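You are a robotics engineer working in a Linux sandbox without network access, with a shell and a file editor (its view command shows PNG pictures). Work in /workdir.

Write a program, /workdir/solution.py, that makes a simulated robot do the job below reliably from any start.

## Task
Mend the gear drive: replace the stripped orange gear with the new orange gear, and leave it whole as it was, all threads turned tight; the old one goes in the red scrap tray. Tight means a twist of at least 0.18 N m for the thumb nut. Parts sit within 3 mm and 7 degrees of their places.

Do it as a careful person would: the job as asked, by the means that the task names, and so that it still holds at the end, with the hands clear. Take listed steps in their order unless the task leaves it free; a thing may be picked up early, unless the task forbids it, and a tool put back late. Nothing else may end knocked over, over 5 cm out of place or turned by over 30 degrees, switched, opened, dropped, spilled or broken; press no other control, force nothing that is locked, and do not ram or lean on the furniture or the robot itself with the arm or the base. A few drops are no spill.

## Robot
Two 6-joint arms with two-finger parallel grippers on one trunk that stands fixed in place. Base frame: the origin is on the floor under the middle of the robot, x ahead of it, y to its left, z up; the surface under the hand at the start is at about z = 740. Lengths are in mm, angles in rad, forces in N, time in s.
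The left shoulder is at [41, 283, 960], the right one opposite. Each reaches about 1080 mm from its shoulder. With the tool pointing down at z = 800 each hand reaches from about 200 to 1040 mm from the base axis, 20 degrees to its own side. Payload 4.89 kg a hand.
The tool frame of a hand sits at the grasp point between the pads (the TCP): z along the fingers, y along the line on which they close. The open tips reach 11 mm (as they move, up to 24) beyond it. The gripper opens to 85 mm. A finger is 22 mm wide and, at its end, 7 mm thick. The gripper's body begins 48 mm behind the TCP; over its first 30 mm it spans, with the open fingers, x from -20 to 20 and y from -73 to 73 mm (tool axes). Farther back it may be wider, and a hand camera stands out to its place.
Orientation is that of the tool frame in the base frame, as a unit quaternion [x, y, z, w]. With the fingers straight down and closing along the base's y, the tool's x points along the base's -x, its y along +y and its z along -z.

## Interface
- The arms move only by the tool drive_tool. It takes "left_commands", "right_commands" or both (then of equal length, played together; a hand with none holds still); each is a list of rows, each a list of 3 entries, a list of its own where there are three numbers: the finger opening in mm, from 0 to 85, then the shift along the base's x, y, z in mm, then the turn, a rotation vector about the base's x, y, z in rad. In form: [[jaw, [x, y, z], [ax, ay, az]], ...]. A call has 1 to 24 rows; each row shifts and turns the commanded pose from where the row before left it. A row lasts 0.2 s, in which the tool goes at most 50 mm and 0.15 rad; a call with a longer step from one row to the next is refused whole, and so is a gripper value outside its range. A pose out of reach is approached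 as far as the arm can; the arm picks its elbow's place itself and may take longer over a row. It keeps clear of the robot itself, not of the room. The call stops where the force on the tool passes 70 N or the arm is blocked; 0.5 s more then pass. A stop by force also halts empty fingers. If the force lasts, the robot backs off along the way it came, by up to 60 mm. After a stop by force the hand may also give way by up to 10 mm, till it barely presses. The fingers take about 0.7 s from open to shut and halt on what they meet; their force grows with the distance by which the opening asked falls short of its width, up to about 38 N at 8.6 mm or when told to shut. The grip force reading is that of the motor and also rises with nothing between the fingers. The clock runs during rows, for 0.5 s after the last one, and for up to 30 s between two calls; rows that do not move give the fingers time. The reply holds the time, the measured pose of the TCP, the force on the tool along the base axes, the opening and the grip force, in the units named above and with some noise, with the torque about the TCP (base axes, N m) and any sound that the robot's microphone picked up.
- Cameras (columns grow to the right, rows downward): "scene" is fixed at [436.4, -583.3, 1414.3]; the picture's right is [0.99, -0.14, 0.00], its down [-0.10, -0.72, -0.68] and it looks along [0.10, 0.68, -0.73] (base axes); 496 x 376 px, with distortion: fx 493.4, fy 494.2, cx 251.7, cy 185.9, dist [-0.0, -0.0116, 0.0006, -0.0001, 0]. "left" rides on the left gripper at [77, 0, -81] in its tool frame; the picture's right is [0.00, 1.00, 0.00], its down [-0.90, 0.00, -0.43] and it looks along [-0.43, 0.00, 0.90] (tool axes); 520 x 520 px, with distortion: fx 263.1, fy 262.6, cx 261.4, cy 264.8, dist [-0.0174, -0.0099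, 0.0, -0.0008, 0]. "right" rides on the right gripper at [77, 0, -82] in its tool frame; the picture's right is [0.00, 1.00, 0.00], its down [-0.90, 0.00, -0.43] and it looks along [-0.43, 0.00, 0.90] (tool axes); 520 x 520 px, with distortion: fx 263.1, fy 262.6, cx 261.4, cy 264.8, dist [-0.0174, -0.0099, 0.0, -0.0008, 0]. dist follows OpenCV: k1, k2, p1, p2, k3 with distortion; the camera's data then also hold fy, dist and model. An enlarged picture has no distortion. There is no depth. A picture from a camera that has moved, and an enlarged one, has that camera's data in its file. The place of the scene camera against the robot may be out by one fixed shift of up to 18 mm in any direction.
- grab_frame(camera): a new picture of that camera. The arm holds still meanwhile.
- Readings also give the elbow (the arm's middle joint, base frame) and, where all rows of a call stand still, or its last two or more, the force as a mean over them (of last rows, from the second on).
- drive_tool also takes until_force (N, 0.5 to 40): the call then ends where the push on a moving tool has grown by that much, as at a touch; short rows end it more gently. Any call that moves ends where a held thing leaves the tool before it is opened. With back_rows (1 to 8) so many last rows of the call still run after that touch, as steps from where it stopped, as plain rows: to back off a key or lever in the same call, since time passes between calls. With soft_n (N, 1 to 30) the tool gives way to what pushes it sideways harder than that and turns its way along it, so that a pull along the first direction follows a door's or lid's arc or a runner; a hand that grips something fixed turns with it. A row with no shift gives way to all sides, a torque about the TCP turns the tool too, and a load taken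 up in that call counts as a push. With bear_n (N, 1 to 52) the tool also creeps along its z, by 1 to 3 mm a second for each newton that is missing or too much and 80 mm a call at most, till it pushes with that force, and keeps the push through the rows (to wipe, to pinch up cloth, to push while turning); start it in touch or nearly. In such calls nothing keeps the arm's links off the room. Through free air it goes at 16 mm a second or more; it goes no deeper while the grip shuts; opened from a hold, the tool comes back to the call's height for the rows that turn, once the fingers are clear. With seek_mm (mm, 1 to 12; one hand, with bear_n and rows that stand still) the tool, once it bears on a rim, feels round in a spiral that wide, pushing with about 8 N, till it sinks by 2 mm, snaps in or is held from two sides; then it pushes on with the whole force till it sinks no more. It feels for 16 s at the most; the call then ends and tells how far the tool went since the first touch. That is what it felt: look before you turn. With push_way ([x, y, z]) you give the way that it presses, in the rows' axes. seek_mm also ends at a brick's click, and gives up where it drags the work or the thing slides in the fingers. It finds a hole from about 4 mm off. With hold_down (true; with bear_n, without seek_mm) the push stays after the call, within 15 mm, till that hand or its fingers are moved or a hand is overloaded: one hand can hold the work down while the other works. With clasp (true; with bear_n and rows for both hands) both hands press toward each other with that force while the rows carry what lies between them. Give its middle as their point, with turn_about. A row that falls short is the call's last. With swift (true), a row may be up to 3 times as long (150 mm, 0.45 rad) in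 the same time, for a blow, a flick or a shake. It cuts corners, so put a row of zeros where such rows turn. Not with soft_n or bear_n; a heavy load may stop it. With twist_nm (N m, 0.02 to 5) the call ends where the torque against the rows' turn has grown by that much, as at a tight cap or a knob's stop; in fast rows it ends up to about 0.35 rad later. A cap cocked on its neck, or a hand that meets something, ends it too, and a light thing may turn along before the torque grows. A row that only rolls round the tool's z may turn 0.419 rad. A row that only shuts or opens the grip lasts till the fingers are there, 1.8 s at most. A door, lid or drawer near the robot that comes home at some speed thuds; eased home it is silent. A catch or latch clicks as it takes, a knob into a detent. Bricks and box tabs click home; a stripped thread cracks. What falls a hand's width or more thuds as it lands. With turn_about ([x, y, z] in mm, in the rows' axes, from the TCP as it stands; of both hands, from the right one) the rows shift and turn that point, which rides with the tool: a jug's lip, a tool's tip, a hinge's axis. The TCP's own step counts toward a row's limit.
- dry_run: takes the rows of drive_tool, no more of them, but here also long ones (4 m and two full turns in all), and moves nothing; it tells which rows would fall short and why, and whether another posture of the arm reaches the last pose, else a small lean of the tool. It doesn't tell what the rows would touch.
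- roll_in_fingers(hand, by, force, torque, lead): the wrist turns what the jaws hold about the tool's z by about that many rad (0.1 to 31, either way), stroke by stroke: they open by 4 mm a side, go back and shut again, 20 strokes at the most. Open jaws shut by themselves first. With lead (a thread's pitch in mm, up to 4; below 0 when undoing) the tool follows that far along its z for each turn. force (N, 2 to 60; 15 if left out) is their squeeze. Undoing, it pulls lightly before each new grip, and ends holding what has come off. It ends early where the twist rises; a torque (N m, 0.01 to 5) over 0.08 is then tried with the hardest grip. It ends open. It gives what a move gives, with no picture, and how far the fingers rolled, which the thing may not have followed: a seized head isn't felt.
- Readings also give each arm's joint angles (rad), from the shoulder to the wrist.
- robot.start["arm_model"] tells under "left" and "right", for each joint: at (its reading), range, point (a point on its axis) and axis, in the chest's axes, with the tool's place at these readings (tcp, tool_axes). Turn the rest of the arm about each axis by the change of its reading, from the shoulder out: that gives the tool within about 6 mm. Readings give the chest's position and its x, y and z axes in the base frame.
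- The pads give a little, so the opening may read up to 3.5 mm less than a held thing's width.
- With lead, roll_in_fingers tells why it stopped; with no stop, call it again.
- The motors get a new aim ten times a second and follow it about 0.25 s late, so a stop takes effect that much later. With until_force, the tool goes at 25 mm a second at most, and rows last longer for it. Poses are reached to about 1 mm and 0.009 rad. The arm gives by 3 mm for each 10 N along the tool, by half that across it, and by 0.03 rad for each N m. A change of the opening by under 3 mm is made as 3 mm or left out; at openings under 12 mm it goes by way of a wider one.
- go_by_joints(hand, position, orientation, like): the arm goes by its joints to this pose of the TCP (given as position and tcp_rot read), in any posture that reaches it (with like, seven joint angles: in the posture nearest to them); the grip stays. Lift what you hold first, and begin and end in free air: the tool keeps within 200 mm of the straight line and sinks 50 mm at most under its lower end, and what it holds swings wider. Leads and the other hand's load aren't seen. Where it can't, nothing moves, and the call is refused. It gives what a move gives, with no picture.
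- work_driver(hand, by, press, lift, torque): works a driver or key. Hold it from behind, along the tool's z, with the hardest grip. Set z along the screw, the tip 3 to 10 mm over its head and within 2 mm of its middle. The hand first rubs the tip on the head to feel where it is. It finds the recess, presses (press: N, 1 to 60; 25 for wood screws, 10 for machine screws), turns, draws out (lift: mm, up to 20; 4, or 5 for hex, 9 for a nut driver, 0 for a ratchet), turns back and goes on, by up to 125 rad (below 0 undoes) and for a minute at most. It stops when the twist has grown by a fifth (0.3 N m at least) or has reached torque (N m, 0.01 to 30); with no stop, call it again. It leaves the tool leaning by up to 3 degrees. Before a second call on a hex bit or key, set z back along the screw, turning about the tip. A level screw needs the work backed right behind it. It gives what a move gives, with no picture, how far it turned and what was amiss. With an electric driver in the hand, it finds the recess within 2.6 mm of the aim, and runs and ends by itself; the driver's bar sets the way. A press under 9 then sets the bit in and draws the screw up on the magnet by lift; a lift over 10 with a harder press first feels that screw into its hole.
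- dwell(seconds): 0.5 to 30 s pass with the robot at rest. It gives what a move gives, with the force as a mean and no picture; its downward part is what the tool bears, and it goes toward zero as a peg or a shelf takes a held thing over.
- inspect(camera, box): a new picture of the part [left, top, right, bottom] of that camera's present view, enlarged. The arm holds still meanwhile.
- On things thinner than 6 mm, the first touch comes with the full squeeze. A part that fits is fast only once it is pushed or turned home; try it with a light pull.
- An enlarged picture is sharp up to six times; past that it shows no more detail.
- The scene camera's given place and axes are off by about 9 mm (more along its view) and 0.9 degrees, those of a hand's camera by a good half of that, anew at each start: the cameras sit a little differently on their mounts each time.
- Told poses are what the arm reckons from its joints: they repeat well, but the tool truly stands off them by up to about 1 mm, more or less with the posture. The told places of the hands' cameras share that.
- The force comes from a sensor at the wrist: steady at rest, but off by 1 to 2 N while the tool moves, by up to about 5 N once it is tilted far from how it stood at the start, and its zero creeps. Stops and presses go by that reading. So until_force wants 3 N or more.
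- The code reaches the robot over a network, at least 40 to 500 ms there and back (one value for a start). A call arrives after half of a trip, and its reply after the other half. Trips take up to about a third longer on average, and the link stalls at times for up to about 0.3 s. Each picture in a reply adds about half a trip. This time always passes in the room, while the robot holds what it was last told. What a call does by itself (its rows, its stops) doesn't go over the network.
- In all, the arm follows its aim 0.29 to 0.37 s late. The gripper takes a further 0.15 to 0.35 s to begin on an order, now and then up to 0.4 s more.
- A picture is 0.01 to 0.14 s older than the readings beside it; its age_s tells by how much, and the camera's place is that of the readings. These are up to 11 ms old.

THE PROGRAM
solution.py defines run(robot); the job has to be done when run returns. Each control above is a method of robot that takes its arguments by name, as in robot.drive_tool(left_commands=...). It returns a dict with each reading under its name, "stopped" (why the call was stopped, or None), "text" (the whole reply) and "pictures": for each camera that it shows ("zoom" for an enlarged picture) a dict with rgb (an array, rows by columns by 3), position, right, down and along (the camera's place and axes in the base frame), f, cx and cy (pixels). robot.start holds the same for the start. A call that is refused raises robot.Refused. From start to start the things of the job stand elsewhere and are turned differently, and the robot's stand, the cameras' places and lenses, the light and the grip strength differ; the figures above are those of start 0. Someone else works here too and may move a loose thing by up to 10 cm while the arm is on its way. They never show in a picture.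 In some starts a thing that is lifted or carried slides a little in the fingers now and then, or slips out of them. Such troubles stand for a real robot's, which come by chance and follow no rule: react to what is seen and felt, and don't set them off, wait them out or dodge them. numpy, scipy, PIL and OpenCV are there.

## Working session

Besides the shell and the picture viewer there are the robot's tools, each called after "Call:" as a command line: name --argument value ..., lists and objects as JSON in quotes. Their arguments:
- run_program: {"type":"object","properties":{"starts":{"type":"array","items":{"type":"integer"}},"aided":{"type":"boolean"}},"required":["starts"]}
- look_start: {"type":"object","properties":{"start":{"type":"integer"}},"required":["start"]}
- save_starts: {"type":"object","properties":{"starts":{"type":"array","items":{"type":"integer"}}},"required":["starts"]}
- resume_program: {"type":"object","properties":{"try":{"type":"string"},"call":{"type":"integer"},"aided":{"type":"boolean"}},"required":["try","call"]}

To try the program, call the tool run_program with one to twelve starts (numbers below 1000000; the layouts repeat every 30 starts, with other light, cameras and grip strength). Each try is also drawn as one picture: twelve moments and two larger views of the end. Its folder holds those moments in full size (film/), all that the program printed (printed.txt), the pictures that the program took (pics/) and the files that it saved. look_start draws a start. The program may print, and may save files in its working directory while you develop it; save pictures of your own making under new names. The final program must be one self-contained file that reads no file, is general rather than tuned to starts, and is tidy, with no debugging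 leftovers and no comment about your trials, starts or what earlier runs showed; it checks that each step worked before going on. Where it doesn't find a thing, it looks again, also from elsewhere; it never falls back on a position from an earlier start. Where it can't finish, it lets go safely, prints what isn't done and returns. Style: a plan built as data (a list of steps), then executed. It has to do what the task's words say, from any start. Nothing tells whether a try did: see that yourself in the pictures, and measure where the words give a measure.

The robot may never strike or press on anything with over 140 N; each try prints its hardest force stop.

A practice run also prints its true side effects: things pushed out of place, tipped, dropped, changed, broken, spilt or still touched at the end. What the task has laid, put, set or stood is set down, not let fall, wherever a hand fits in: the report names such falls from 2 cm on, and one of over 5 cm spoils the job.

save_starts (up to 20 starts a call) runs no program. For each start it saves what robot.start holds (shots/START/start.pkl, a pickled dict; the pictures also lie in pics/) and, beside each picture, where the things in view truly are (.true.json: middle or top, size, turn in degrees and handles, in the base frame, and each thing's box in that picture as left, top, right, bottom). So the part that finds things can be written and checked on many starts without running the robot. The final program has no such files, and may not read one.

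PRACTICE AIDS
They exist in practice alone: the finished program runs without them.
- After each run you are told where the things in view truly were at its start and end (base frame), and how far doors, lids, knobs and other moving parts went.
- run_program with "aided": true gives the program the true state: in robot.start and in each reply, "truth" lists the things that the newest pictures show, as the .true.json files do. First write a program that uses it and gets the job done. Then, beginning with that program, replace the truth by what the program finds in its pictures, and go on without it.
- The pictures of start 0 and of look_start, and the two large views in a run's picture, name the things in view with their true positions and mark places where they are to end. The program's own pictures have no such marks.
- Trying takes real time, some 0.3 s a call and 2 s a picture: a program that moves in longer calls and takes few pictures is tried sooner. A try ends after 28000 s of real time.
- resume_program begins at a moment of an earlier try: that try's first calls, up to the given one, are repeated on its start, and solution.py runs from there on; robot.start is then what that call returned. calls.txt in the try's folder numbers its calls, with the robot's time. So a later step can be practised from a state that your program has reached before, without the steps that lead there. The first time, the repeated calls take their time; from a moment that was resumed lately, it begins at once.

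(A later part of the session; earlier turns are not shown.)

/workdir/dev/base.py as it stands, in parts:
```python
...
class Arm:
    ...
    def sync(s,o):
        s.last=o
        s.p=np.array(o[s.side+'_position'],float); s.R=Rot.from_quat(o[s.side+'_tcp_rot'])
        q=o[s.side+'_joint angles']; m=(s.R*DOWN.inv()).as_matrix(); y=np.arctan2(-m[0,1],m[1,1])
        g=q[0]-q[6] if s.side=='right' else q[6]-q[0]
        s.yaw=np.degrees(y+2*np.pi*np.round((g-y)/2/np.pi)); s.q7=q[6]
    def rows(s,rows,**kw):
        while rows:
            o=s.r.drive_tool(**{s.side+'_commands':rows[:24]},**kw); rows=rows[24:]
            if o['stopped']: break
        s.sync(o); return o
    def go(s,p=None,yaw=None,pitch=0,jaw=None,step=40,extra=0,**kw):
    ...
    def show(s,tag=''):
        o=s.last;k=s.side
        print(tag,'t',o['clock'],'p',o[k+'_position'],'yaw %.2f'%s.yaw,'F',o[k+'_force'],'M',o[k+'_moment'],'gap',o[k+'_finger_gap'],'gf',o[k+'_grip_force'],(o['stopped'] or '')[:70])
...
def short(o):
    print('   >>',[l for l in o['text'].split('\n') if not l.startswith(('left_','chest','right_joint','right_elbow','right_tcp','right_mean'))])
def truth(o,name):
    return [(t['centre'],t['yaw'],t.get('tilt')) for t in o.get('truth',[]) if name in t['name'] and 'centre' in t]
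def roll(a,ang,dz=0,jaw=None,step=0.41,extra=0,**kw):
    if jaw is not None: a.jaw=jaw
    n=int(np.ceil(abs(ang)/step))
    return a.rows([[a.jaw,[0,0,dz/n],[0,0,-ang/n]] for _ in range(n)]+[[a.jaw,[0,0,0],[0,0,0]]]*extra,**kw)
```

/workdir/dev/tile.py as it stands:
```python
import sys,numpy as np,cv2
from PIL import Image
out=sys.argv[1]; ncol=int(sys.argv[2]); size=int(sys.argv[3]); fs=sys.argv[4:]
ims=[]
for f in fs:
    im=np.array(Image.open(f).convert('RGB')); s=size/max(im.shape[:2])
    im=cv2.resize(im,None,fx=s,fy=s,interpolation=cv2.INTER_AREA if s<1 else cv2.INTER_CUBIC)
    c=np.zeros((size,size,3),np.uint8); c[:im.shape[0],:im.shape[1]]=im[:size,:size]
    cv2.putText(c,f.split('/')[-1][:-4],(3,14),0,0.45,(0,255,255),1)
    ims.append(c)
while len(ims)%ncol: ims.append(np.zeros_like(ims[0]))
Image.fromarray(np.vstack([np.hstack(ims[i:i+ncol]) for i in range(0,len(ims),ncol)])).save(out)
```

Call:
resume_program --try "007_start0" --call 184 --aided true

```text
start 0: the program ran to its end; ended at 453 s after 86 calls; force stops 0; side effects: gd nut1 is still touched; picture: runs/008_start0/film.png
truly, at the start (base frame, mm): small green gear middle [540.0, -13.0, 782.0], turned -70.0 degrees; new orange gear middle [563.0, -246.0, 752.0], turned -132.0 degrees; large blue gear middle [540.0, -107.0, 782.0], turned -90.0 degrees; wooden strip middle [540.0, -60.0, 792.0], turned -90.0 degrees; thumb nut middle [540.0, 32.0, 802.0], turned -90.0 degrees; thumb nut middle [540.0, -152.0, 802.0], turned -90.0 degrees; stripped orange gear middle [540.0, -56.0, 782.0], turned -90.0 degrees; red scrap tray top [545.0, 175.0, 752.0], turned -90.0 degrees; red scrap tray middle [545.0, 175.0, 760.0], turned -90.0 degrees; drive base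 middle [540.0, -60.0, 777.0], turned -90.0 degrees; black work board middle [505.0, -60.0, 747.0], turned -90.0 degrees; gear drive leaflet middle [828.0, 41.0, 873.0], turned -84.0 degrees; yellow painting t-shirt middle [705.0, 471.0, 775.0], its own corners (two of the hem, then the upper outer ends) [[710.0, 552.0, 742.0], [728.0, 476.0, 741.0], [607.0, 455.0, 741.0], [778.0, 532.0, 743.0]], the middle of its top edge [652.0, 379.0, 742.0], 17% lying open
truly, at the end (base frame, mm): small green gear middle [539.0, -13.0, 782.0], turned -70.0 degrees; new orange gear middle [540.0, -55.0, 783.0], turned -120.0 degrees; large blue gear middle [540.0, -106.0, 783.0], turned -90.0 degrees; wooden strip middle [540.0, -60.0, 792.0], turned -90.0 degrees; thumb nut middle [440.0, 20.0, 755.0], turned -40.0 degrees; thumb nut middle [540.0, -152.0, 802.0], turned -161.0 degrees; stripped orange gear middle [546.0, 176.0, 756.0], turned -90.0 degrees; red scrap tray top [545.0, 175.0, 752.0], turned -90.0 degrees; drive base middle [540.0, -60.0, 778.0], turned -90.0 degrees; black work board middle [505.0, -60.0, 747.0], turned -90.0 degrees; red scrap tray middle [545.0, 175.0, 760.0], turned -90.0 degrees; gear drive leaflet middle [828.0, 41.0, 873.0], turned -84.0 degrees; yellow painting t-shirt middle [705.0, 471.0, 775.0], its own corners (two of the hem, then the upper outer ends) [[710.0, 552.0, 742.0], [728.0, 476.0, 741.0], [607.0, 455.0, 741.0], [778.0, 532.0, 743.0]], the middle of its top edge [652.0, 379.0, 742.0], 17% lying open
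0.0, 1), ([546.0, 176.0, 756.0], -90.0, 0)], [([540.0, -59.0, 777.0], -90.0, 0)]]
strip down t 353.1 p [540.4, -58.9, 814.7] yaw 90.00 F [-0.3, 0.1, 1.8] M [0.12, -0.06, -0.01] gap 20.0 gf 37.9 stopped in row 14 (right hand): the force on the tool changed by as mu
    [[([541.0, -59.0, 793.0], -90.0, 1), ([546.0, 176.0, 756.0], -90.0, 0)], [([540.0, -59.0, 777.0], -90.0, 0)]]
    [[([540.0, -59.0, 792.0], -90.0, 0), ([546.0, 176.0, 756.0], -90.0, 0)]]
nut t 363.5 p [440.0, -58.5, 774.0] yaw -0.00 F [-0.5, 0.4, 0.5] M [-0.05, -0.07, 0.04] gap 25.9 gf 37.8 
    [[([440.0, 20.0, 755.0], -40.0, 0), ([542.0, -151.0, 833.0], 126.0, 0)], [([540.0, -59.0, 777.0], -90.0, 0)]]
nut down t 373.1 p [539.8, -151.7, 830.4] yaw 149.87 F [-0.5, 0.2, -0.7] M [-0.02, -0.06, 0.03] gap 25.9 gf 37.7 stopped in row 7 (right hand): the force on the tool changed by as muc
    [[([440.0, 20.0, 755.0], -40.0, 0), ([541.0, -152.0, 814.0], 126.0, 0)]]
turn t 376.7 p [539.5, -151.7, 829.4] yaw -136.31 F [-0.9, -0.3, 0.1] M [0.05, -0.03, 0.01] gap 25.9 gf 37.6 
    [[([440.0, 20.0, 755.0], -40.0, 0), ([540.0, -151.0, 813.0], -160.0, 0)]]
turn t 387.6 p [539.7, -151.5, 828.7] yaw -136.57 F [-0.8, -0.5, 2.6] M [-0.04, -0.09, 0.04] gap 25.9 gf 38.1 
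    [[([440.0, 20.0, 755.0], -40.0, 0), ([540.0, -151.0, 808.0], -114.0, 0)]]
turn t 398.8 p [540.0, -151.3, 826.8] yaw -136.42 F [-0.2, 0.3, 0.5] M [-0.1, -0.09, 0.03] gap 27.3 gf 38.1 
    [[([440.0, 20.0, 755.0], -40.0, 0), ([540.0, -151.0, 807.0], -78.0, 0)]]
turn t 410.0 p [540.3, -151.3, 825.7] yaw -136.57 F [0.0, -0.1, 3.6] M [-0.05, 0.01, 0.04] gap 28.1 gf 38.0 
    [[([440.0, 20.0, 755.0], -40.0, 0), ([540.0, -151.0, 806.0], -42.0, 0)]]
turn t 420.2 p [539.9, -151.3, 824.0] yaw -136.42 F [-0.1, -0.2, 0.1] M [0.02, -0.04, 0.04] gap 28.1 gf 38.2 
    [[([440.0, 20.0, 755.0], -40.0, 0), ([540.0, -151.0, 805.0], -6.0, 0)]]
turn t 430.4 p [539.6, -151.5, 822.6] yaw -136.57 F [-0.8, 0.2, 2.4] M [-0.05, -0.06, 0.05] gap 27.3 gf 37.7 
    [[([440.0, 20.0, 755.0], -40.0, 0), ([540.0, -151.0, 804.0], 30.0, 0)]]
turn t 441.8 p [539.6, -151.4, 821.8] yaw -136.57 F [-0.3, 0.2, 2.9] M [-0.13, 0.02, 0.06] gap 25.9 gf 37.7 
    [[([440.0, 20.0, 755.0], -40.0, 0), ([540.0, -151.0, 803.0], 66.0, 0)]]
turn t 452.7 p [540.0, -151.7, 819.8] yaw -50.05 F [0.5, -0.8, 0.2] M [0.03, -0.11, -0.06] gap 25.9 gf 37.4 stopped in row 13 (right hand): the torque grew by the amount asked; t
    [[([440.0, 20.0, 755.0], -40.0, 0), ([540.0, -152.0, 802.0], -162.0, 0)]]
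```

```bash
cd /workdir; R=runs/008_start0; head -18 $R/printed.txt | cut -c1-190; python3 dev/tile.py dev/t.png 3 450 $(ls $R/pics/*zoom.png | tail -3); tail -3 $R/calls.txt
```

```text
[ 0.1  0.5 -0.5] [0.072, 0.353, 0.0, 1.974, 2.328, 1.567, 0.077] [0.003, 1.0, 0.002, 0.001]
[-0.6  0.4 -0.4] [0.075, 0.361, 0.0, 1.99, 2.353, 1.567, 0.08] [0.003, 1.0, 0.002, 0.001]
[-0.3  0.2 -0.8] [0.077, 0.349, 0.0, 1.979, 2.332, 1.567, 0.082] [0.003, 1.0, 0.002, 0.001]
[ 0.1  0.6 -0.5] [0.08, 0.37, 0.0, 1.976, 2.347, 1.567, 0.086] [0.003, 1.0, 0.002, 0.001]
[-0.2  0.3 -0.4] [0.075, 0.358, 0.0, 1.967, 2.327, 1.567, 0.08] [0.003, 1.0, 0.003, 0.001]
[-0.2  0.5  0.1] [0.08, 0.368, 0.0, 1.976, 2.347, 1.567, 0.086] [0.003, 1.0, 0.002, 0.001]
[-1.1  0.5 -0.5] [0.079, 0.353, 0.0, 1.976, 2.33, 1.567, 0.084] [0.003, 1.0, 0.002, 0.001]
[-1.  -0.3 -0.5] [0.08, 0.361, 0.0, 1.988, 2.353, 1.567, 0.086] [0.003, 1.0, 0.002, 0.001]
[-1.1 -0.8 -0.8] [0.077, 0.349, 0.0, 1.981, 2.332, 1.567, 0.084] [0.003, 1.0, 0.002, 0.001]
[-0.6 -0.3 -0.6] [0.08, 0.37, 0.0, 1.977, 2.349, 1.567, 0.086] [0.003, 1.0, 0.002, 0.001]
gear t 326.5 p [562.5, -246.4, 768.4] yaw 92.75 F [-0.5, -0.3, 0.1] M [0.01, -0.07, 0.02] gap 53.7 gf 37.8 
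    [[([539.0, -54.0, 838.0], -120.0, 1)]]
gear down t 335.2 p [539.9, -55.4, 795.1] yaw 104.70 F [-0.6, 0.2, 0.1] M [-0.03, -0.06, 0.05] gap 53.2 gf 38.0 
    [[([540.0, -55.0, 783.0], -120.0, 1)], [([539.0, -106.0, 782.0], -90.0, 0)], [([540.0, -13.0, 782.0], -70.0, 0)]]
    [[([540.0, -55.0, 782.0], -120.0, 0)]]
strip t 344.6 p [371.2, -59.7, 773.0] yaw 90.00 F [-0.2, 1.1, 0.3] M [-0.15, -0.02, 0.03] gap 20.0 gf 37.4 
    [[([540.0, -59.0, 828.0], -90.0, 1), ([546.0, 176.0, 756.0], -90.0, 0)], [([540.0, -59.0, 777.0], -90.0, 0)]]
strip down t 353.1 p [540.4, -58.9, 814.7] yaw 90.00 F [-0.3, 0.1, 1.8] M [0.12, -0.06, -0.01] gap 20.0 gf 37.9 stopped in row 14 (right hand): the force on the tool changed by as mu
268 448.8 s drive_tool
269 452.7 s drive_tool
270 452.8 s grab_frame
```

View /workdir/dev/t.png

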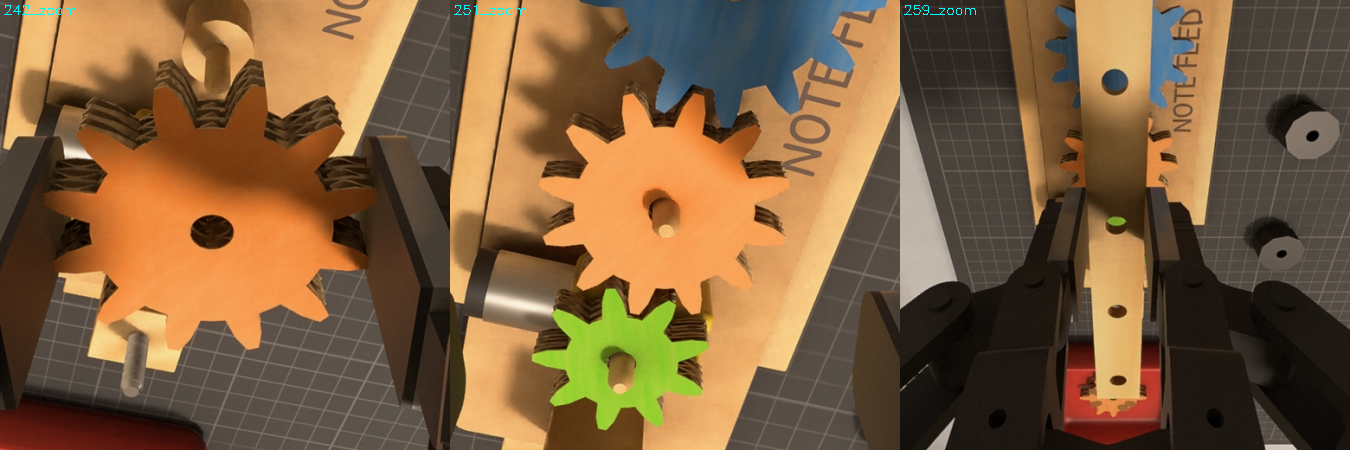

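```bash
cd /workdir; cat dev/base.py > solution.py; cat >> solution.py <<'E'
def mz(robot,a):
    o=robot.dwell(seconds=0.5); a.sync(o); return o['right_moment'][2]
def run(robot):
    a=Arm(robot,'right'); a.jaw=10
    print(a.last['text'].split('right_position')[1][:400])
    a.go(jaw=38,extra=2); print('open',[mz(robot,a) for _ in range(4)])
    roll(a,-1.885); a.go(jaw=10,extra=2); print('shut',mz(robot,a),a.yaw)
    for tw in (0.1,0.2,0.25):
        o=roll(a,0.9,step=0.04,twist_nm=tw); a.show('tw %.2f'%tw); short(o); print(mz(robot,a))
        a.go(jaw=38,extra=2); print(truth(robot.grab_frame(camera='right'),'nut')); a.go(jaw=10,extra=2)
    for i in range(10):
        o=roll(a,-0.03); print('undo',round(a.yaw,1),o['right_moment'][2],end='; ')
    print()
    for i in range(60):
        o=roll(a,0.04); print(round(a.yaw,1),o['right_moment'][2],[l for l in o['text'].split('\n') if 'sound' in l or 'heard' in l] or '',end='; ')
    print(truth(robot.grab_frame(camera='right'),'nut'))
E
```

```text
(no output)
```

Call:
resume_program --try "008_start0" --call 270 --aided true

```text
start 0: the program crashed; ended at 449 s after 0 calls; force stops 0; side effects: none; picture: runs/009_start0/film.png
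truly, at the start (base frame, mm): small green gear middle [540.0, -13.0, 782.0], turned -70.0 degrees; new orange gear middle [563.0, -246.0, 752.0], turned -132.0 degrees; large blue gear middle [540.0, -107.0, 782.0], turned -90.0 degrees; wooden strip middle [540.0, -60.0, 792.0], turned -90.0 degrees; thumb nut middle [540.0, 32.0, 802.0], turned -90.0 degrees; thumb nut middle [540.0, -152.0, 802.0], turned -90.0 degrees; stripped orange gear middle [540.0, -56.0, 782.0], turned -90.0 degrees; red scrap tray top [545.0, 175.0, 752.0], turned -90.0 degrees; red scrap tray middle [545.0, 175.0, 760.0], turned -90.0 degrees; drive base middle [540.0, -60.0, 777.0], turned -90.0 degrees; black work board middle [505.0, -60.0, 747.0], turned -90.0 degrees; gear drive leaflet middle [828.0, 41.0, 873.0], turned -84.0 degrees; yellow painting t-shirt middle [705.0, 471.0, 775.0], its own corners (two of the hem, then the upper outer ends) [[710.0, 552.0, 742.0], [728.0, 476.0, 741.0], [607.0, 455.0, 741.0], [778.0, 532.0, 743.0]], the middle of its top edge [652.0, 379.0, 742.0], 17% lying open
truly, at the end (base frame, mm): small green gear middle [541.0, -13.0, 782.0], turned -70.0 degrees; new orange gear middle [540.0, -55.0, 782.0], turned -120.0 degrees; large blue gear middle [540.0, -106.0, 782.0], turned -90.0 degrees; wooden strip middle [371.0, -60.0, 750.0], turned -90.0 degrees; thumb nut middle [440.0, 20.0, 755.0], turned -40.0 degrees; thumb nut middle [417.0, -215.0, 755.0], turned 162.0 degrees; stripped orange gear middle [546.0, 176.0, 756.0], turned -90.0 degrees; red scrap tray top [545.0, 175.0, 752.0], turned -90.0 degrees; drive base middle [540.0, -59.0, 777.0], turned -90.0 degrees; black work board middle [505.0, -60.0, 747.0], turned -90.0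 degrees; red scrap tray middle [545.0, 175.0, 760.0], turned -90.0 degrees; gear drive leaflet middle [828.0, 41.0, 873.0], turned -84.0 degrees; yellow painting t-shirt middle [705.0, 471.0, 775.0], its own corners (two of the hem, then the upper outer ends) [[710.0, 552.0, 742.0], [728.0, 476.0, 741.0], [607.0, 455.0, 741.0], [778.0, 532.0, 743.0]], the middle of its top edge [652.0, 379.0, 742.0], 17% lying open
Traceback (most recent call last):
  File "solution.py", line 59, in run
    print(a.last['text'].split('right_position')[1][:400])
          ~~~~~~~~~~~~~~~~~~~~~~~~~~~~~~~~~~~~~~^^^
IndexError: list index out of range
```

```bash
cd /workdir; head -c 2200 runs/009_start0/printed.txt
```

```text
Traceback (most recent call last):
  File "solution.py", line 59, in run
    print(a.last['text'].split('right_position')[1][:400])
          ~~~~~~~~~~~~~~~~~~~~~~~~~~~~~~~~~~~~~~^^^
IndexError: list index out of range
```

View /workdir/runs/009_start0/film.png

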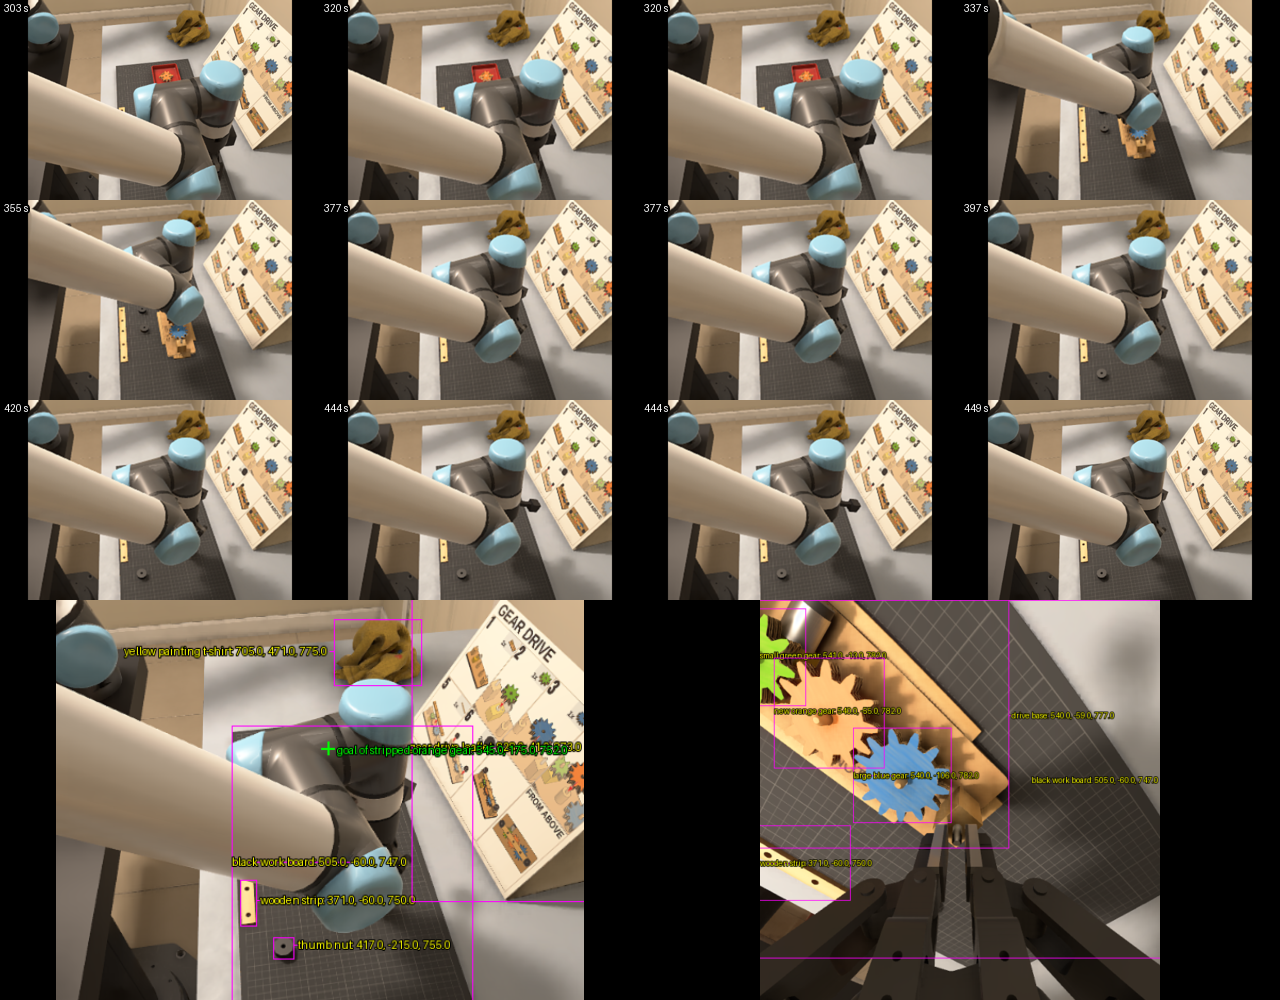

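```bash
cd /workdir; diff <(cut -d' ' -f1,2,4 runs/008_start0/calls.txt) <(cut -d' ' -f1,2,4 runs/009_start0/calls.txt) | head -8; paste runs/008_start0/calls.txt runs/009_start0/calls.txt | sed -n '10p;60p;120p;184p;195,232p' | awk '{printf "%s:%s/%s %s; ",$1,$2,$6,$4}'; ls runs/009_start0/pics | wc -l
```

```text
204,205c204,205
< 204 335.2 drive_tool
< 205 335.3 grab_frame
---
> 204 335.3 drive_tool
> 205 335.4 grab_frame
207,270c207,270
< 207 338.6 drive_tool
10:24.6/24.6 drive_tool; 60:114.1/114.1 inspect; 120:228.0/228.0 inspect; 184:302.9/302.9 inspect; 195:323.1/323.1 drive_tool; 196:324.9/324.9 drive_tool; 197:326.5/326.5 drive_tool; 198:328.3/328.3 drive_tool; 199:330.1/330.1 drive_tool; 200:330.2/330.2 grab_frame; 201:330.4/330.4 grab_frame; 202:330.6/330.6 inspect; 203:331.8/331.8 drive_tool; 204:335.2/335.3 drive_tool; 205:335.3/335.4 grab_frame; 206:337.0/337.0 drive_tool; 207:338.6/338.9 drive_tool; 208:338.7/339.1 grab_frame; 209:338.9/339.3 grab_frame; 210:339.1/339.4 inspect; 211:341.0/341.3 drive_tool; 212:343.2/343.5 drive_tool; 213:344.6/344.9 drive_tool; 214:346.2/346.5 drive_tool; 215:348.0/348.4 drive_tool; 216:348.1/348.5 grab_frame; 217:348.3/348.6 grab_frame; 218:348.5/348.8 inspect; 219:349.6/349.9 drive_tool; 220:353.1/353.3 drive_tool; 221:353.2/353.4 grab_frame; 222:354.9/355.1 drive_tool; 223:356.4/356.7 drive_tool; 224:356.6/356.8 grab_frame; 225:359.8/360.2 drive_tool; 226:362.1/362.4 drive_tool; 227:363.5/363.8 drive_tool; 228:365.3/365.6 drive_tool; 229:369.9/370.2 drive_tool; 230:370.0/370.3 grab_frame; 231:371.1/371.4 drive_tool; 232:373.1/373.2 drive_tool; 2
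```

```bash
cd /workdir; cat dev/base.py > solution.py; cat >> solution.py <<'E'
def mz(robot,a):
    o=robot.dwell(seconds=0.5); a.sync(o); return o['right_moment'][2]
def run(robot):
    a=Arm(robot,'right')
    a.go([540,-152,860],0,jaw=40,extra=2)
    for d in ([.25,0,0],[0,.25,0],[0,0,-.25]):
        p=a.p.copy(); s=''
        for i in range(14):
            o=a.rows([[a.jaw,d,[0,0,0]]]); s+=' '+','.join('%.1f'%v for v in a.p-p)
        print(d,s)
    p=a.p.copy()
    for i in range(12):
        o=a.rows([[a.jaw,[0,0,0],[0,0,0.002]]]); print(o['right_joint angles'][6],end=' ')
    print(a.p-p)
    a.go([540,-152,850],0); a.go([540,-152,821.5],0,step=10,extra=2); print('open',[mz(robot,a) for _ in range(4)])
    a.go(jaw=10,extra=2); print('shut',mz(robot,a),a.yaw)
    for i in range(12):
        o=roll(a,-0.03); print(round(a.yaw,1),o['right_moment'][2],end='; ')
    print()
    for tw in (0.1,0.2,0.25):
        o=roll(a,0.9,step=0.04,twist_nm=tw); a.show('tw %.2f'%tw); print(o['stopped'],mz(robot,a))
        a.go(jaw=38,extra=2); print(truth(robot.grab_frame(camera='right'),'nut')); a.go(jaw=10,extra=2)
    for i in range(10):
        o=roll(a,-0.03); print(round(a.yaw,1),o['right_moment'][2],end='; ')
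    print()
    for i in range(50):
        o=roll(a,0.04); print(round(a.yaw,1),o['right_moment'][2],[l for l in o['text'].split('\n') if not l.startswith(('left','right','chest','clock'))] or '',end='; ')
    print(truth(robot.grab_frame(camera='right'),'nut'))
E
```

```text
(no output)
```

Call:
run_program --starts '[0]' --aided true

```text
start 0: the program ran to its end; ended at 160 s after 151 calls; force stops 0; side effects: gd nut1 is still touched; picture: runs/010_start0/film.png
truly, at the start (base frame, mm): small green gear middle [540.0, -13.0, 782.0], turned -70.0 degrees; new orange gear middle [563.0, -246.0, 752.0], turned -132.0 degrees; large blue gear middle [540.0, -107.0, 782.0], turned -90.0 degrees; wooden strip middle [540.0, -60.0, 792.0], turned -90.0 degrees; thumb nut middle [540.0, 32.0, 802.0], turned -90.0 degrees; thumb nut middle [540.0, -152.0, 802.0], turned -90.0 degrees; stripped orange gear middle [540.0, -56.0, 782.0], turned -90.0 degrees; red scrap tray top [545.0, 175.0, 752.0], turned -90.0 degrees; red scrap tray middle [545.0, 175.0, 760.0], turned -90.0 degrees; drive base middle [540.0, -60.0, 777.0], turned -90.0 degrees; black work board middle [505.0, -60.0, 747.0], turned -90.0 degrees; gear drive leaflet middle [828.0, 41.0, 873.0], turned -84.0 degrees; yellow painting t-shirt middle [705.0, 471.0, 775.0], its own corners (two of the hem, then the upper outer ends) [[710.0, 552.0, 742.0], [728.0, 476.0, 741.0], [607.0, 455.0, 741.0], [778.0, 532.0, 743.0]], the middle of its top edge [652.0, 379.0, 742.0], 17% lying open
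truly, at the end (base frame, mm): small green gear middle [541.0, -13.0, 783.0], turned -71.0 degrees; new orange gear middle [563.0, -246.0, 752.0], turned -132.0 degrees; large blue gear middle [540.0, -106.0, 783.0], turned -91.0 degrees; wooden strip middle [540.0, -60.0, 792.0], turned -90.0 degrees; thumb nut middle [541.0, 32.0, 802.0], turned -90.0 degrees; thumb nut middle [539.0, -152.0, 802.0], turned -153.0 degrees; stripped orange gear middle [540.0, -55.0, 783.0], turned -91.0 degrees; red scrap tray top [545.0, 175.0, 752.0], turned -90.0 degrees; drive base middle [540.0, -60.0, 778.0], turned -90.0 degrees; black work board middle [505.0, -60.0, 747.0], turned -90.0 degrees; red scrap tray middle [545.0, 175.0, 760.0], turned -90.0 degrees; gear drive leaflet middle [828.0, 41.0, 873.0], turned -84.0 degrees; yellow painting t-shirt middle [705.0, 471.0, 775.0], its own corners (two of the hem, then the upper outer ends) [[710.0, 552.0, 742.0], [728.0, 476.0, 741.0], [607.0, 455.0, 741.0], [778.0, 532.0, 743.0]], the middle of its top edge [652.0, 379.0, 742.0], 17% lying open
2.6,-0.2 -0.4,2.6,-0.2 -0.4,2.6,-0.2 -0.4,2.6,-0.2 -0.4,2.6,-0.2
[0, 0, -0.25]  0.0,0.0,0.0 0.0,0.4,-0.4 0.0,0.6,-0.5 0.0,0.6,-0.5 0.0,0.6,-0.5 0.1,0.6,-1.5 0.0,0.6,-1.5 0.0,0.6,-1.5 0.0,0.6,-1.5 0.0,0.6,-1.5 0.2,0.7,-2.7 0.1,0.7,-2.7 0.1,0.7,-2.7 0.1,0.7,-2.7
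0.267 0.267 0.258 0.258 0.258 0.258 0.258 0.25 0.25 0.25 0.25 0.241 [ 0.  -0.1  0. ]
open [0.01, 0.01, 0.01, 0.01]
shut 0.0 -0.11447692961329094
1.4 -0.05; 3.3 -0.05; 4.8 -0.04; 6.9 -0.05; 8.3 -0.03; 10.1 -0.04; 11.7 -0.04; 13.6 -0.02; 15.2 -0.02; 17.2 -0.02; 18.8 -0.03; 20.5 -0.02; 
tw 0.10 t 82.1 p [540.2, -151.6, 822.0] yaw -4.36 F [0.0, 0.5, 0.0] M [-0.06, 0.01, -0.1] gap 28.1 gf 38.3 stopped in row 12 (right hand): the torque grew by the amount asked; t
stopped in row 12 (right hand): the torque grew by the amount asked; the commanded pose is now the measured one -0.03
[([540.0, 32.0, 802.0], -90.0, 0), ([540.0, -152.0, 802.0], -94.0, 0)]
tw 0.20 t 89.2 p [540.0, -151.7, 822.1] yaw -14.36 F [0.7, 1.1, -0.6] M [-0.15, -0.01, -0.09] gap 28.1 gf 37.6 stopped in row 6 (right hand): the torque grew by the amount asked; th
stopped in row 6 (right hand): the torque grew by the amount asked; the commanded pose is now the measured one -0.05
[([540.0, 32.0, 802.0], -90.0, 0), ([540.0, -152.0, 802.0], -104.0, 0)]
tw 0.25 t 94.9 p [539.9, -151.8, 822.1] yaw -18.42 F [0.5, 0.2, 0.5] M [-0.13, 0.03, -0.09] gap 28.1 gf 38.1 stopped in row 3 (right hand): the torque grew by the amount asked; th
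stopped in row 3 (right hand): the torque grew by the amount asked; the commanded pose is now the measured one -0.04
[([540.0, 32.0, 802.0], -90.0, 0), ([539.0, -152.0, 802.0], -108.0, 0)]
-17.0 -0.16; -15.1 -0.13; -13.1 -0.12; -11.7 -0.16; -9.8 -0.12; -8.1 -0.12; -6.1 -0.09; -4.7 -0.08; -2.7 -0.06; -1.1 -0.06; 
-3.0 0.1 ; -5.2 0.14 ; -7.7 0.12 ; -9.9 0.15 ; -11.9 0.17 ; -14.2 0.18 ; -16.6 0.2 ; -18.8 0.22 ; -21.1 0.2 ; -23.3 0.22 ; -25.4 0.29 ; -27.8 0.27 ; -30.1 0.24 ; -32.6 0.21 ; -34.9 0.16 ; -37.2 0.13 ; -39.7 0.09 ; -41.9 0.04 ; -44.7 -0.04 ; -46.7 0.04 ; -48.6 0.28 ; -50.7 0.32 ; -52.8 0.34 ; -55.3 0.38 ; -57.2 0.38 ; -59.7 0.37 ; -61.8 0.45 ; -64.2 0.46 ; -66.5 0.48 ; -68.7 0.53 ; -70.9 0.53 ; -73.2 0.57 ; -75.3 0.55 ; -77.4 0.61 ; -79.7 0.65 ; -82.5 0.68 ; -84.4 0.72 ; -86.8 0.65 ; -88.9 0.56 ; -91.5 0.54 ; -93.7 0.52 ; -96.2 0.51 ; -98.6 0.47 ; -100.9 0.44 ; -103.3 0.41 ; -105.5 0.37 ; -108.0 0.33 ; -110.4 0.3 ; -112.4 0.25 ; -115.1 0.21 ; [([541.0, 32.0, 802.0], -90.0, 0), ([539.0, -152.0, 802.0], -153.0, 0)]
```

```bash
cd /workdir; head -c 1500 runs/010_start0/printed.txt
```

```text
[0.25, 0, 0]  0.1,0.0,0.1 0.1,0.0,0.1 0.1,0.0,0.1 0.9,-0.1,0.1 0.9,-0.1,0.1 0.9,-0.1,0.1 0.9,-0.1,0.1 0.9,-0.1,0.1 2.2,-0.1,0.1 2.2,-0.1,0.1 2.2,-0.1,0.1 2.2,-0.1,0.1 2.2,-0.1,0.1 3.0,-0.2,0.2
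[0, 0.25, 0]  0.1,0.0,0.0 0.1,0.9,-0.2 0.1,0.9,-0.1 0.1,0.9,-0.1 0.1,0.9,-0.1 0.1,0.9,-0.1 -0.6,1.4,0.0 -0.5,1.4,-0.1 -0.5,1.4,-0.1 -0.4,2.6,-0.2 -0.4,2.6,-0.2 -0.4,2.6,-0.2 -0.4,2.6,-0.2 -0.4,2.6,-0.2
[0, 0, -0.25]  0.0,0.0,0.0 0.0,0.4,-0.4 0.0,0.6,-0.5 0.0,0.6,-0.5 0.0,0.6,-0.5 0.1,0.6,-1.5 0.0,0.6,-1.5 0.0,0.6,-1.5 0.0,0.6,-1.5 0.0,0.6,-1.5 0.2,0.7,-2.7 0.1,0.7,-2.7 0.1,0.7,-2.7 0.1,0.7,-2.7
0.267 0.267 0.258 0.258 0.258 0.258 0.258 0.25 0.25 0.25 0.25 0.241 [ 0.  -0.1  0. ]
open [0.01, 0.01, 0.01, 0.01]
shut 0.0 -0.11447692961329094
1.4 -0.05; 3.3 -0.05; 4.8 -0.04; 6.9 -0.05; 8.3 -0.03; 10.1 -0.04; 11.7 -0.04; 13.6 -0.02; 15.2 -0.02; 17.2 -0.02; 18.8 -0.03; 20.5 -0.02; 
tw 0.10 t 82.1 p [540.2, -151.6, 822.0] yaw -4.36 F [0.0, 0.5, 0.0] M [-0.06, 0.01, -0.1] gap 28.1 gf 38.3 stopped in row 12 (right hand): the torque grew by the amount asked; t
stopped in row 12 (right hand): the torque grew by the amount asked; the commanded pose is now the measured one -0.03
[([540.0, 32.0, 802.0], -90.0, 0), ([540.0, -152.0, 802.0], -94.0, 0)]
tw 0.20 t 89.2 p [540.0, -151.7, 822.1] yaw -14.36 F [0.7, 1.1, -0.6] M [-0.15, -0.01, -0.09] gap 28.1 gf 37.6 stopped in row 6 (right hand): the torque grew by the amount asked; th
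stopped in row 6 (right hand): the torque grew by the amount asked; the com
```

```bash
cd /workdir; df -h . | tail -1; cat > dev/aided1.py <<'E'
import json
import numpy as np
from scipy.spatial.transform import Rotation as Rot
DOWN = Rot.from_quat([0,1,0,0])
def yawrot(y): return Rot.from_euler('z',y)*DOWN
def tip(g): return np.sqrt(57.5**2-(g/2-5.5)**2)-33.0
class Arm:
    def __init__(s, robot):
        s.r=robot; s.read(robot.start); s.jaw=85; s.resync()
    def read(s,o):
        s.o=o; s.pos=np.array(o['right_position'],float); s.rot=Rot.from_quat(o['right_tcp_rot'])
        q=o['right_joint angles']; m=(s.rot*DOWN.inv()).as_matrix(); y=np.arctan2(-m[0,1],m[1,1])
        s.yaw=y+2*np.pi*np.round((q[0]-q[6]-y)/2/np.pi); s.wrist=q[6]; s.gap=o['right_finger_gap']
    def resync(s):
        s.aim=s.pos.copy(); s.aim_yaw=s.yaw; s.lean=(yawrot(s.yaw)*s.rot.inv()).as_rotvec()
    def play(s,rows,**kw):
        while rows:
            o=s.r.drive_tool(right_commands=rows[:24],**kw); rows=rows[24:]
            if o['stopped']: break
        s.read(o)
        if o['stopped'] and 'asked' not in o['stopped']: print('!!',o['clock'],o['stopped'])
        for l in o['text'].split('\n'):
            if not l.startswith(('left','right','chest','clock','stopped')): print('!! text',o['clock'],l)
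        return o['stopped']
    def move(s,pos=None,yaw=None,jaw=None,step=40,rest=0,**kw):
        pos=s.aim if pos is None else np.array(pos,float); yaw=s.aim_yaw if yaw is None else yaw
        if jaw is not None: s.jaw=jaw
        d=pos-s.aim; dy=yaw-s.aim_yaw
        roll=np.linalg.norm(d)<1e-6 and not s.lean.any()
        n=max(1,int(np.ceil(np.linalg.norm(d)/step)),int(np.ceil(abs(dy)/(0.4 if roll else 0.135))))
        rows=[[s.jaw,(d/n).tolist(),[0,0,dy/n]] for i in range(n)]
        if s.lean.any(): rows.insert(0,[s.jaw,[0,0,0],s.lean.tolist()])
        s.aim=pos.copy(); s.aim_yaw=yaw; s.lean=np.zeros(3)
        st=s.play(rows+[[s.jaw,[0,0,0],[0,0,0]]]*rest,**kw)
        if st:
            if 'on the row' in st and np.hypot(*d[:2])<1e-6 and abs(dy)<1e-6: s.aim[2]=s.pos[2]
            else: s.resync()
        return st
    def to_z(s,z,**kw): return s.move([s.aim[0],s.aim[1],z],**kw)
    def grip(s,g):
        s.jaw=g; return s.play([[g,[0,0,0],[0,0,0]]])
    def turn(s,ang,dz=0,step=0.41,**kw):
        n=int(np.ceil(abs(ang)/step)); s.aim[2]+=dz; s.aim_yaw-=ang
        st=s.play([[s.jaw,[0,0,dz/n],[0,0,-ang/n]]]*n,**kw)
        if st: s.resync()
        return st
class Job:
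    def __init__(s,robot):
        s.r=robot; s.a=Arm(robot); s.log=[]; s.T={}
        p=robot.start['pictures']['right']; R=s.a.rot.as_matrix()
        s.mR=R.T@np.array([p['right'],p['down'],p['along']]).T; s.mt=R.T@(p['position']-s.a.pos); s.K=(p['f'],p['cx'],p['cy'])
        s.note(robot.start)
    def note(s,o):
        ts=[t for t in o['truth'] if 'centre' in t]
        for n in set(t['name'] for t in ts):
            if n!='thumb nut': s.T[n]=[t for t in ts if t['name']==n][0]
        s.nuts=[t for t in ts if t['name']=='thumb nut']
        return ts
    def rec(s,tag,o,cam):
        ts=s.note(o)
        s.log.append(dict(tag=tag,cam=cam,t=o['clock'],pos=o['right_position'],quat=o['right_tcp_rot'],gap=o['right_finger_gap'],jaw=s.a.jaw,truth=[{k:t.get(k) for k in('name','centre','yaw','tilt')} for t in ts]))
        json.dump(s.log,open('log.json','w'))
    def frame(s,tag): s.rec(tag,s.r.grab_frame(camera='right'),'right')
    def zoom(s,tag,P,half):
        R=s.a.rot.as_matrix(); d=(R@s.mR).T@(np.array(P)-s.a.pos-R@s.mt); f,cx,cy=s.K
        h=min(259,max(44,f*half/d[2])); u=np.clip(cx+f*d[0]/d[2],h,520-h); v=np.clip(cy+f*d[1]/d[2],h,520-h)
        s.rec(tag,s.r.inspect(camera='right',box=[int(u-h),int(v-h),int(u+h),int(v+h)]),'zoom')
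    def P(s,n): return np.array(s.T[n]['centre'])
    def nut_near(s,xy): return min(s.nuts,key=lambda t:np.hypot(*(np.array(t['centre'][:2])-xy[:2])))
    def rel(s,tag,t):
        d=s.a.rot.inv().apply(np.array(t['centre'])-s.a.pos)
        print(tag,'t',s.a.o['clock'],'inhand',d.round(1),'dyaw %.0f'%((t['yaw']-np.degrees(s.a.yaw))%360),'tilt',t['tilt'],'gap',s.a.gap,'gf',s.a.o['right_grip_force'],'z',s.a.pos[2])
        return d
    def look_drive(s,tag):
        a=s.a; c=s.P('drive base'); a.to_z(max(a.aim[2],850)); a.move([c[0]+30,c[1],860],0,jaw=85,rest=1)
        for y in (-75,0,75): s.zoom(tag,[c[0],c[1]+y,790],48)
    def held(s,tag,kind):
        a=s.a
        if kind=='nut':
            s.zoom(tag+'_nut',a.pos+[0,0,-11],22); return s.rel(tag+' nut',s.nut_near(a.pos))
        if kind=='wooden strip':
            s.zoom(tag+'_strip',a.pos+a.rot.apply([55,0,20]),50); s.zoom(tag+'_strip',a.pos+a.rot.apply([-35,0,20]),55)
        else: s.zoom(tag+'_'+kind[:3],a.pos+[0,0,-11],38)
        return s.rel(tag+' '+kind,s.T[kind])
    def setdown(s,xy,z,jaw,yaw):
        a=s.a; a.move([xy[0],xy[1],a.aim[2]],yaw); a.to_z(z+8,step=20); st=a.to_z(z-8,step=2,until_force=4); print('  down at',a.pos[2],bool(st))
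        a.grip(jaw); a.to_z(850,step=25)
    def stud(s,e):
        b=s.T['drive base']; return np.array(b['centre'][:2])+[0,92*e]
    def nut_off(s,e,park):
        a=s.a; s.look_drive('drive_nuts%d'%e); xy=np.array(s.nut_near(s.stud(e))['centre'][:2])
        a.move([*xy,850],0,jaw=40); s.zoom('nut_on',[*xy,810],25); a.turn(round((2.65-a.wrist)/0.6283)*0.6283 if False else 2.83-a.wrist); a.to_z(821.5,step=10)
        for i in range(8):
            a.grip(10); a.turn(-5.655,0.9)
            if i<7: a.grip(38); a.turn(5.655)
        s.held('off','nut'); a.to_z(a.aim[2]+5,step=3); s.held('off5','nut'); a.to_z(850,step=10); a.move(yaw=0); d=s.held('up','nut')
        s.setdown(park,748+d[2]+7.5,42,0); s.zoom('nut_parked',[*park,763],30)
    def nut_on(s,e,park):
        a=s.a; s.look_drive('drive_studs%d'%e); xy=s.stud(e)
        a.move([*park,850],0,jaw=85); s.frame('nut_search'); p=np.array(s.nut_near(np.array(park))['centre']); s.zoom('nut_board',[p[0],p[1],763],30)
        a.move([p[0],p[1],850],0,jaw=42); a.to_z(774,step=15); a.grip(10); s.held('grip','nut'); a.to_z(845,step=20)
        a.move([*xy,845],0); a.turn(-2.83-a.wrist); d=s.held('hover','nut')
        off=a.rot.apply(d)[:2]
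        if np.hypot(*off)>1.6: a.move([*(xy-off),845])
        z=801.3+7.5+d[2]; a.to_z(z+9,step=10)
        for k in range(3):
            st=a.to_z(z-3,step=2,until_force=6); print('  push',a.pos[2]-z,bool(st),a.o['right_force'])
            if a.pos[2]<z+1.5: break
        s.held('seated','nut')
        for i in range(10):
            st=a.turn(2.83-a.wrist,-0.9,twist_nm=0.1)
            if st: break
            a.grip(38); a.turn(-5.655); a.grip(10)
        print('  strokes',i,'wrist',a.wrist,'z',a.pos[2]); s.held('snug','nut')
        for k in range(3):
            a.grip(38); n=int((a.wrist-0)/0.6283)
            if n>0: a.turn(-n*0.6283)
            a.grip(10); y=a.yaw; st=a.turn(0.9,step=0.04,twist_nm=0.3); print('  tighten',bool(st),round(np.degrees(y-a.yaw)))
            if st: break
        s.held('tight','nut'); a.grip(42); a.to_z(850,step=15)
    def run(s):
        a=s.a; r=s.r
        d=np.array([350,520,1100])-r.start['left_position']; r.drive_tool(left_commands=[[85,(d/14).tolist(),[0,0,0]]]*14)
        a.move([450,-130,1100],0,rest=1); s.frame('survey0')
        g=s.P('new orange gear')
        for k,(yaw,dx,dy,z) in enumerate([(0,0,0,1000),(0,30,-90,860),(0,30,90,860),(1.7,0,0,850),(0,0,0,850),(-1.7,0,0,850)]):
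            a.move([g[0]+dx,g[1]+dy,z],yaw,rest=1); s.zoom('calib',g+[0,0,4.5],45)
            if np.abs(s.P('new orange gear')-g).max()>2: print('GEAR MOVED',g,s.P('new orange gear')); g=s.P('new orange gear')
        c=s.P('drive base'); a.move([c[0]-20,c[1],1020],0,rest=1); s.frame('survey1')
        tray=s.P('red scrap tray')
        cand=[c[:2]+[-90,y] for y in (20,70,-30,-80,120,-130,-180)]
        cand=[p for p in cand if np.hypot(*(p-g[:2]))>62 and np.hypot(*(p-tray[:2]))>95]
        pk={-1:cand[0],1:cand[1]}; ps=c[:2]+[-150,150]
        a.move([*pk[-1],800],0,jaw=30); a.to_z(778); a.to_z(765,step=2,until_force=4); print('board',a.pos[2]-tip(a.gap)); a.to_z(850)
        for e in (-1,1): s.nut_off(e,pk[e])
        s.look_drive('drive_strip'); p=s.P('wooden strip'); H=np.pi/2
        a.move([p[0],p[1],850],H,jaw=32); a.to_z(816,step=15); a.to_z(806,step=2,until_force=4); a.to_z(a.aim[2]+1.6); a.grip(5); s.held('grip','wooden strip')
        a.to_z(835,step=4); a.to_z(845); d=s.held('up','wooden strip'); s.setdown(ps,748+d[2]+2.5,32,H)
        s.look_drive('drive_old'); p=s.P('stripped orange gear')
        a.move([p[0],p[1],850],H,jaw=68); a.to_z(798.5,step=10); a.grip(35); s.held('grip','stripped orange gear'); a.to_z(820,step=4); a.to_z(845)
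        d=s.held('up','stripped orange gear'); t=s.P('red scrap tray'); a.move([t[0],t[1]-20,860],H); s.frame('tray')
        if np.abs(s.P('red scrap tray')-tray).max()>2: print('TRAY MOVED',tray,s.P('red scrap tray'))
        t=s.P('red scrap tray'); s.setdown(t[:2],752+4.5+d[2],64,H); s.frame('tray_done')
        s.look_drive('drive_peg'); peg=s.P('drive base')[:2]+[0,4.5]
        a.move([g[0],g[1],850],0,rest=1); s.frame('gear_search')
        if np.abs(s.P('new orange gear')-g).max()>2: print('GEAR MOVED',g,s.P('new orange gear'))
        g=s.P('new orange gear'); s.zoom('gear_board',g+[0,0,4.5],40); y=np.radians((s.T['new orange gear']['yaw'])%30-15)
        a.move([g[0],g[1],850],y,jaw=68); a.to_z(769.5,step=15); s.frame('pre'); s.rel('pre',s.T['new orange gear']); a.grip(35); s.held('grip','new orange gear'); a.to_z(845,step=20); s.held('up','new orange gear')
        a.move([*peg,845],H+np.radians(15)); a.to_z(828); d=s.held('hover','new orange gear'); off=a.rot.apply(d)[:2]
        if np.hypot(*off)>1.6: a.move([*(peg-off),828])
        z=782.5+d[2]
        for k in range(3):
            st=a.to_z(z-3,step=2,until_force=6); print('  push',a.pos[2]-z,bool(st),a.o['right_force'])
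            if a.pos[2]<z+1.5: break
        s.held('seated','new orange gear'); a.grip(64); a.to_z(850,step=15)
        s.look_drive('drive_new'); c=s.P('drive base')
        a.move([*ps,900],H,jaw=85); s.frame('strip_search'); p=s.P('wooden strip')
        for y in (-55,55): s.zoom('strip_board',p+[0,y,2.5],60)
        a.move([p[0],p[1],850],H,jaw=32); a.to_z(778,step=20); a.to_z(765,step=2,until_force=4); a.to_z(a.aim[2]+1.4); a.grip(5); s.held('grip','wooden strip'); a.to_z(845,step=20)
        a.move([c[0],c[1],845],H); d=s.held('hover','wooden strip'); off=a.rot.apply(d)[:2]
        if np.hypot(*off)>1.6: a.move([*(c[:2]-off),845])
        z=792.5+d[2]; a.to_z(z+20)
        for k in range(3):
            st=a.to_z(z-3,step=2,until_force=6); print('  push',a.pos[2]-z,bool(st),a.o['right_force'])
            if a.pos[2]<z+1.5: break
        s.held('seated','wooden strip'); a.grip(32); a.to_z(850,step=15)
        for e in (1,-1): s.nut_on(e,pk[e])
        s.look_drive('drive_end')
def run(robot):
    Job(robot).run()
E
cp dev/aided1.py solution.py
```

```text
/dev/vda        252G  1.6G   80G   2% /
```

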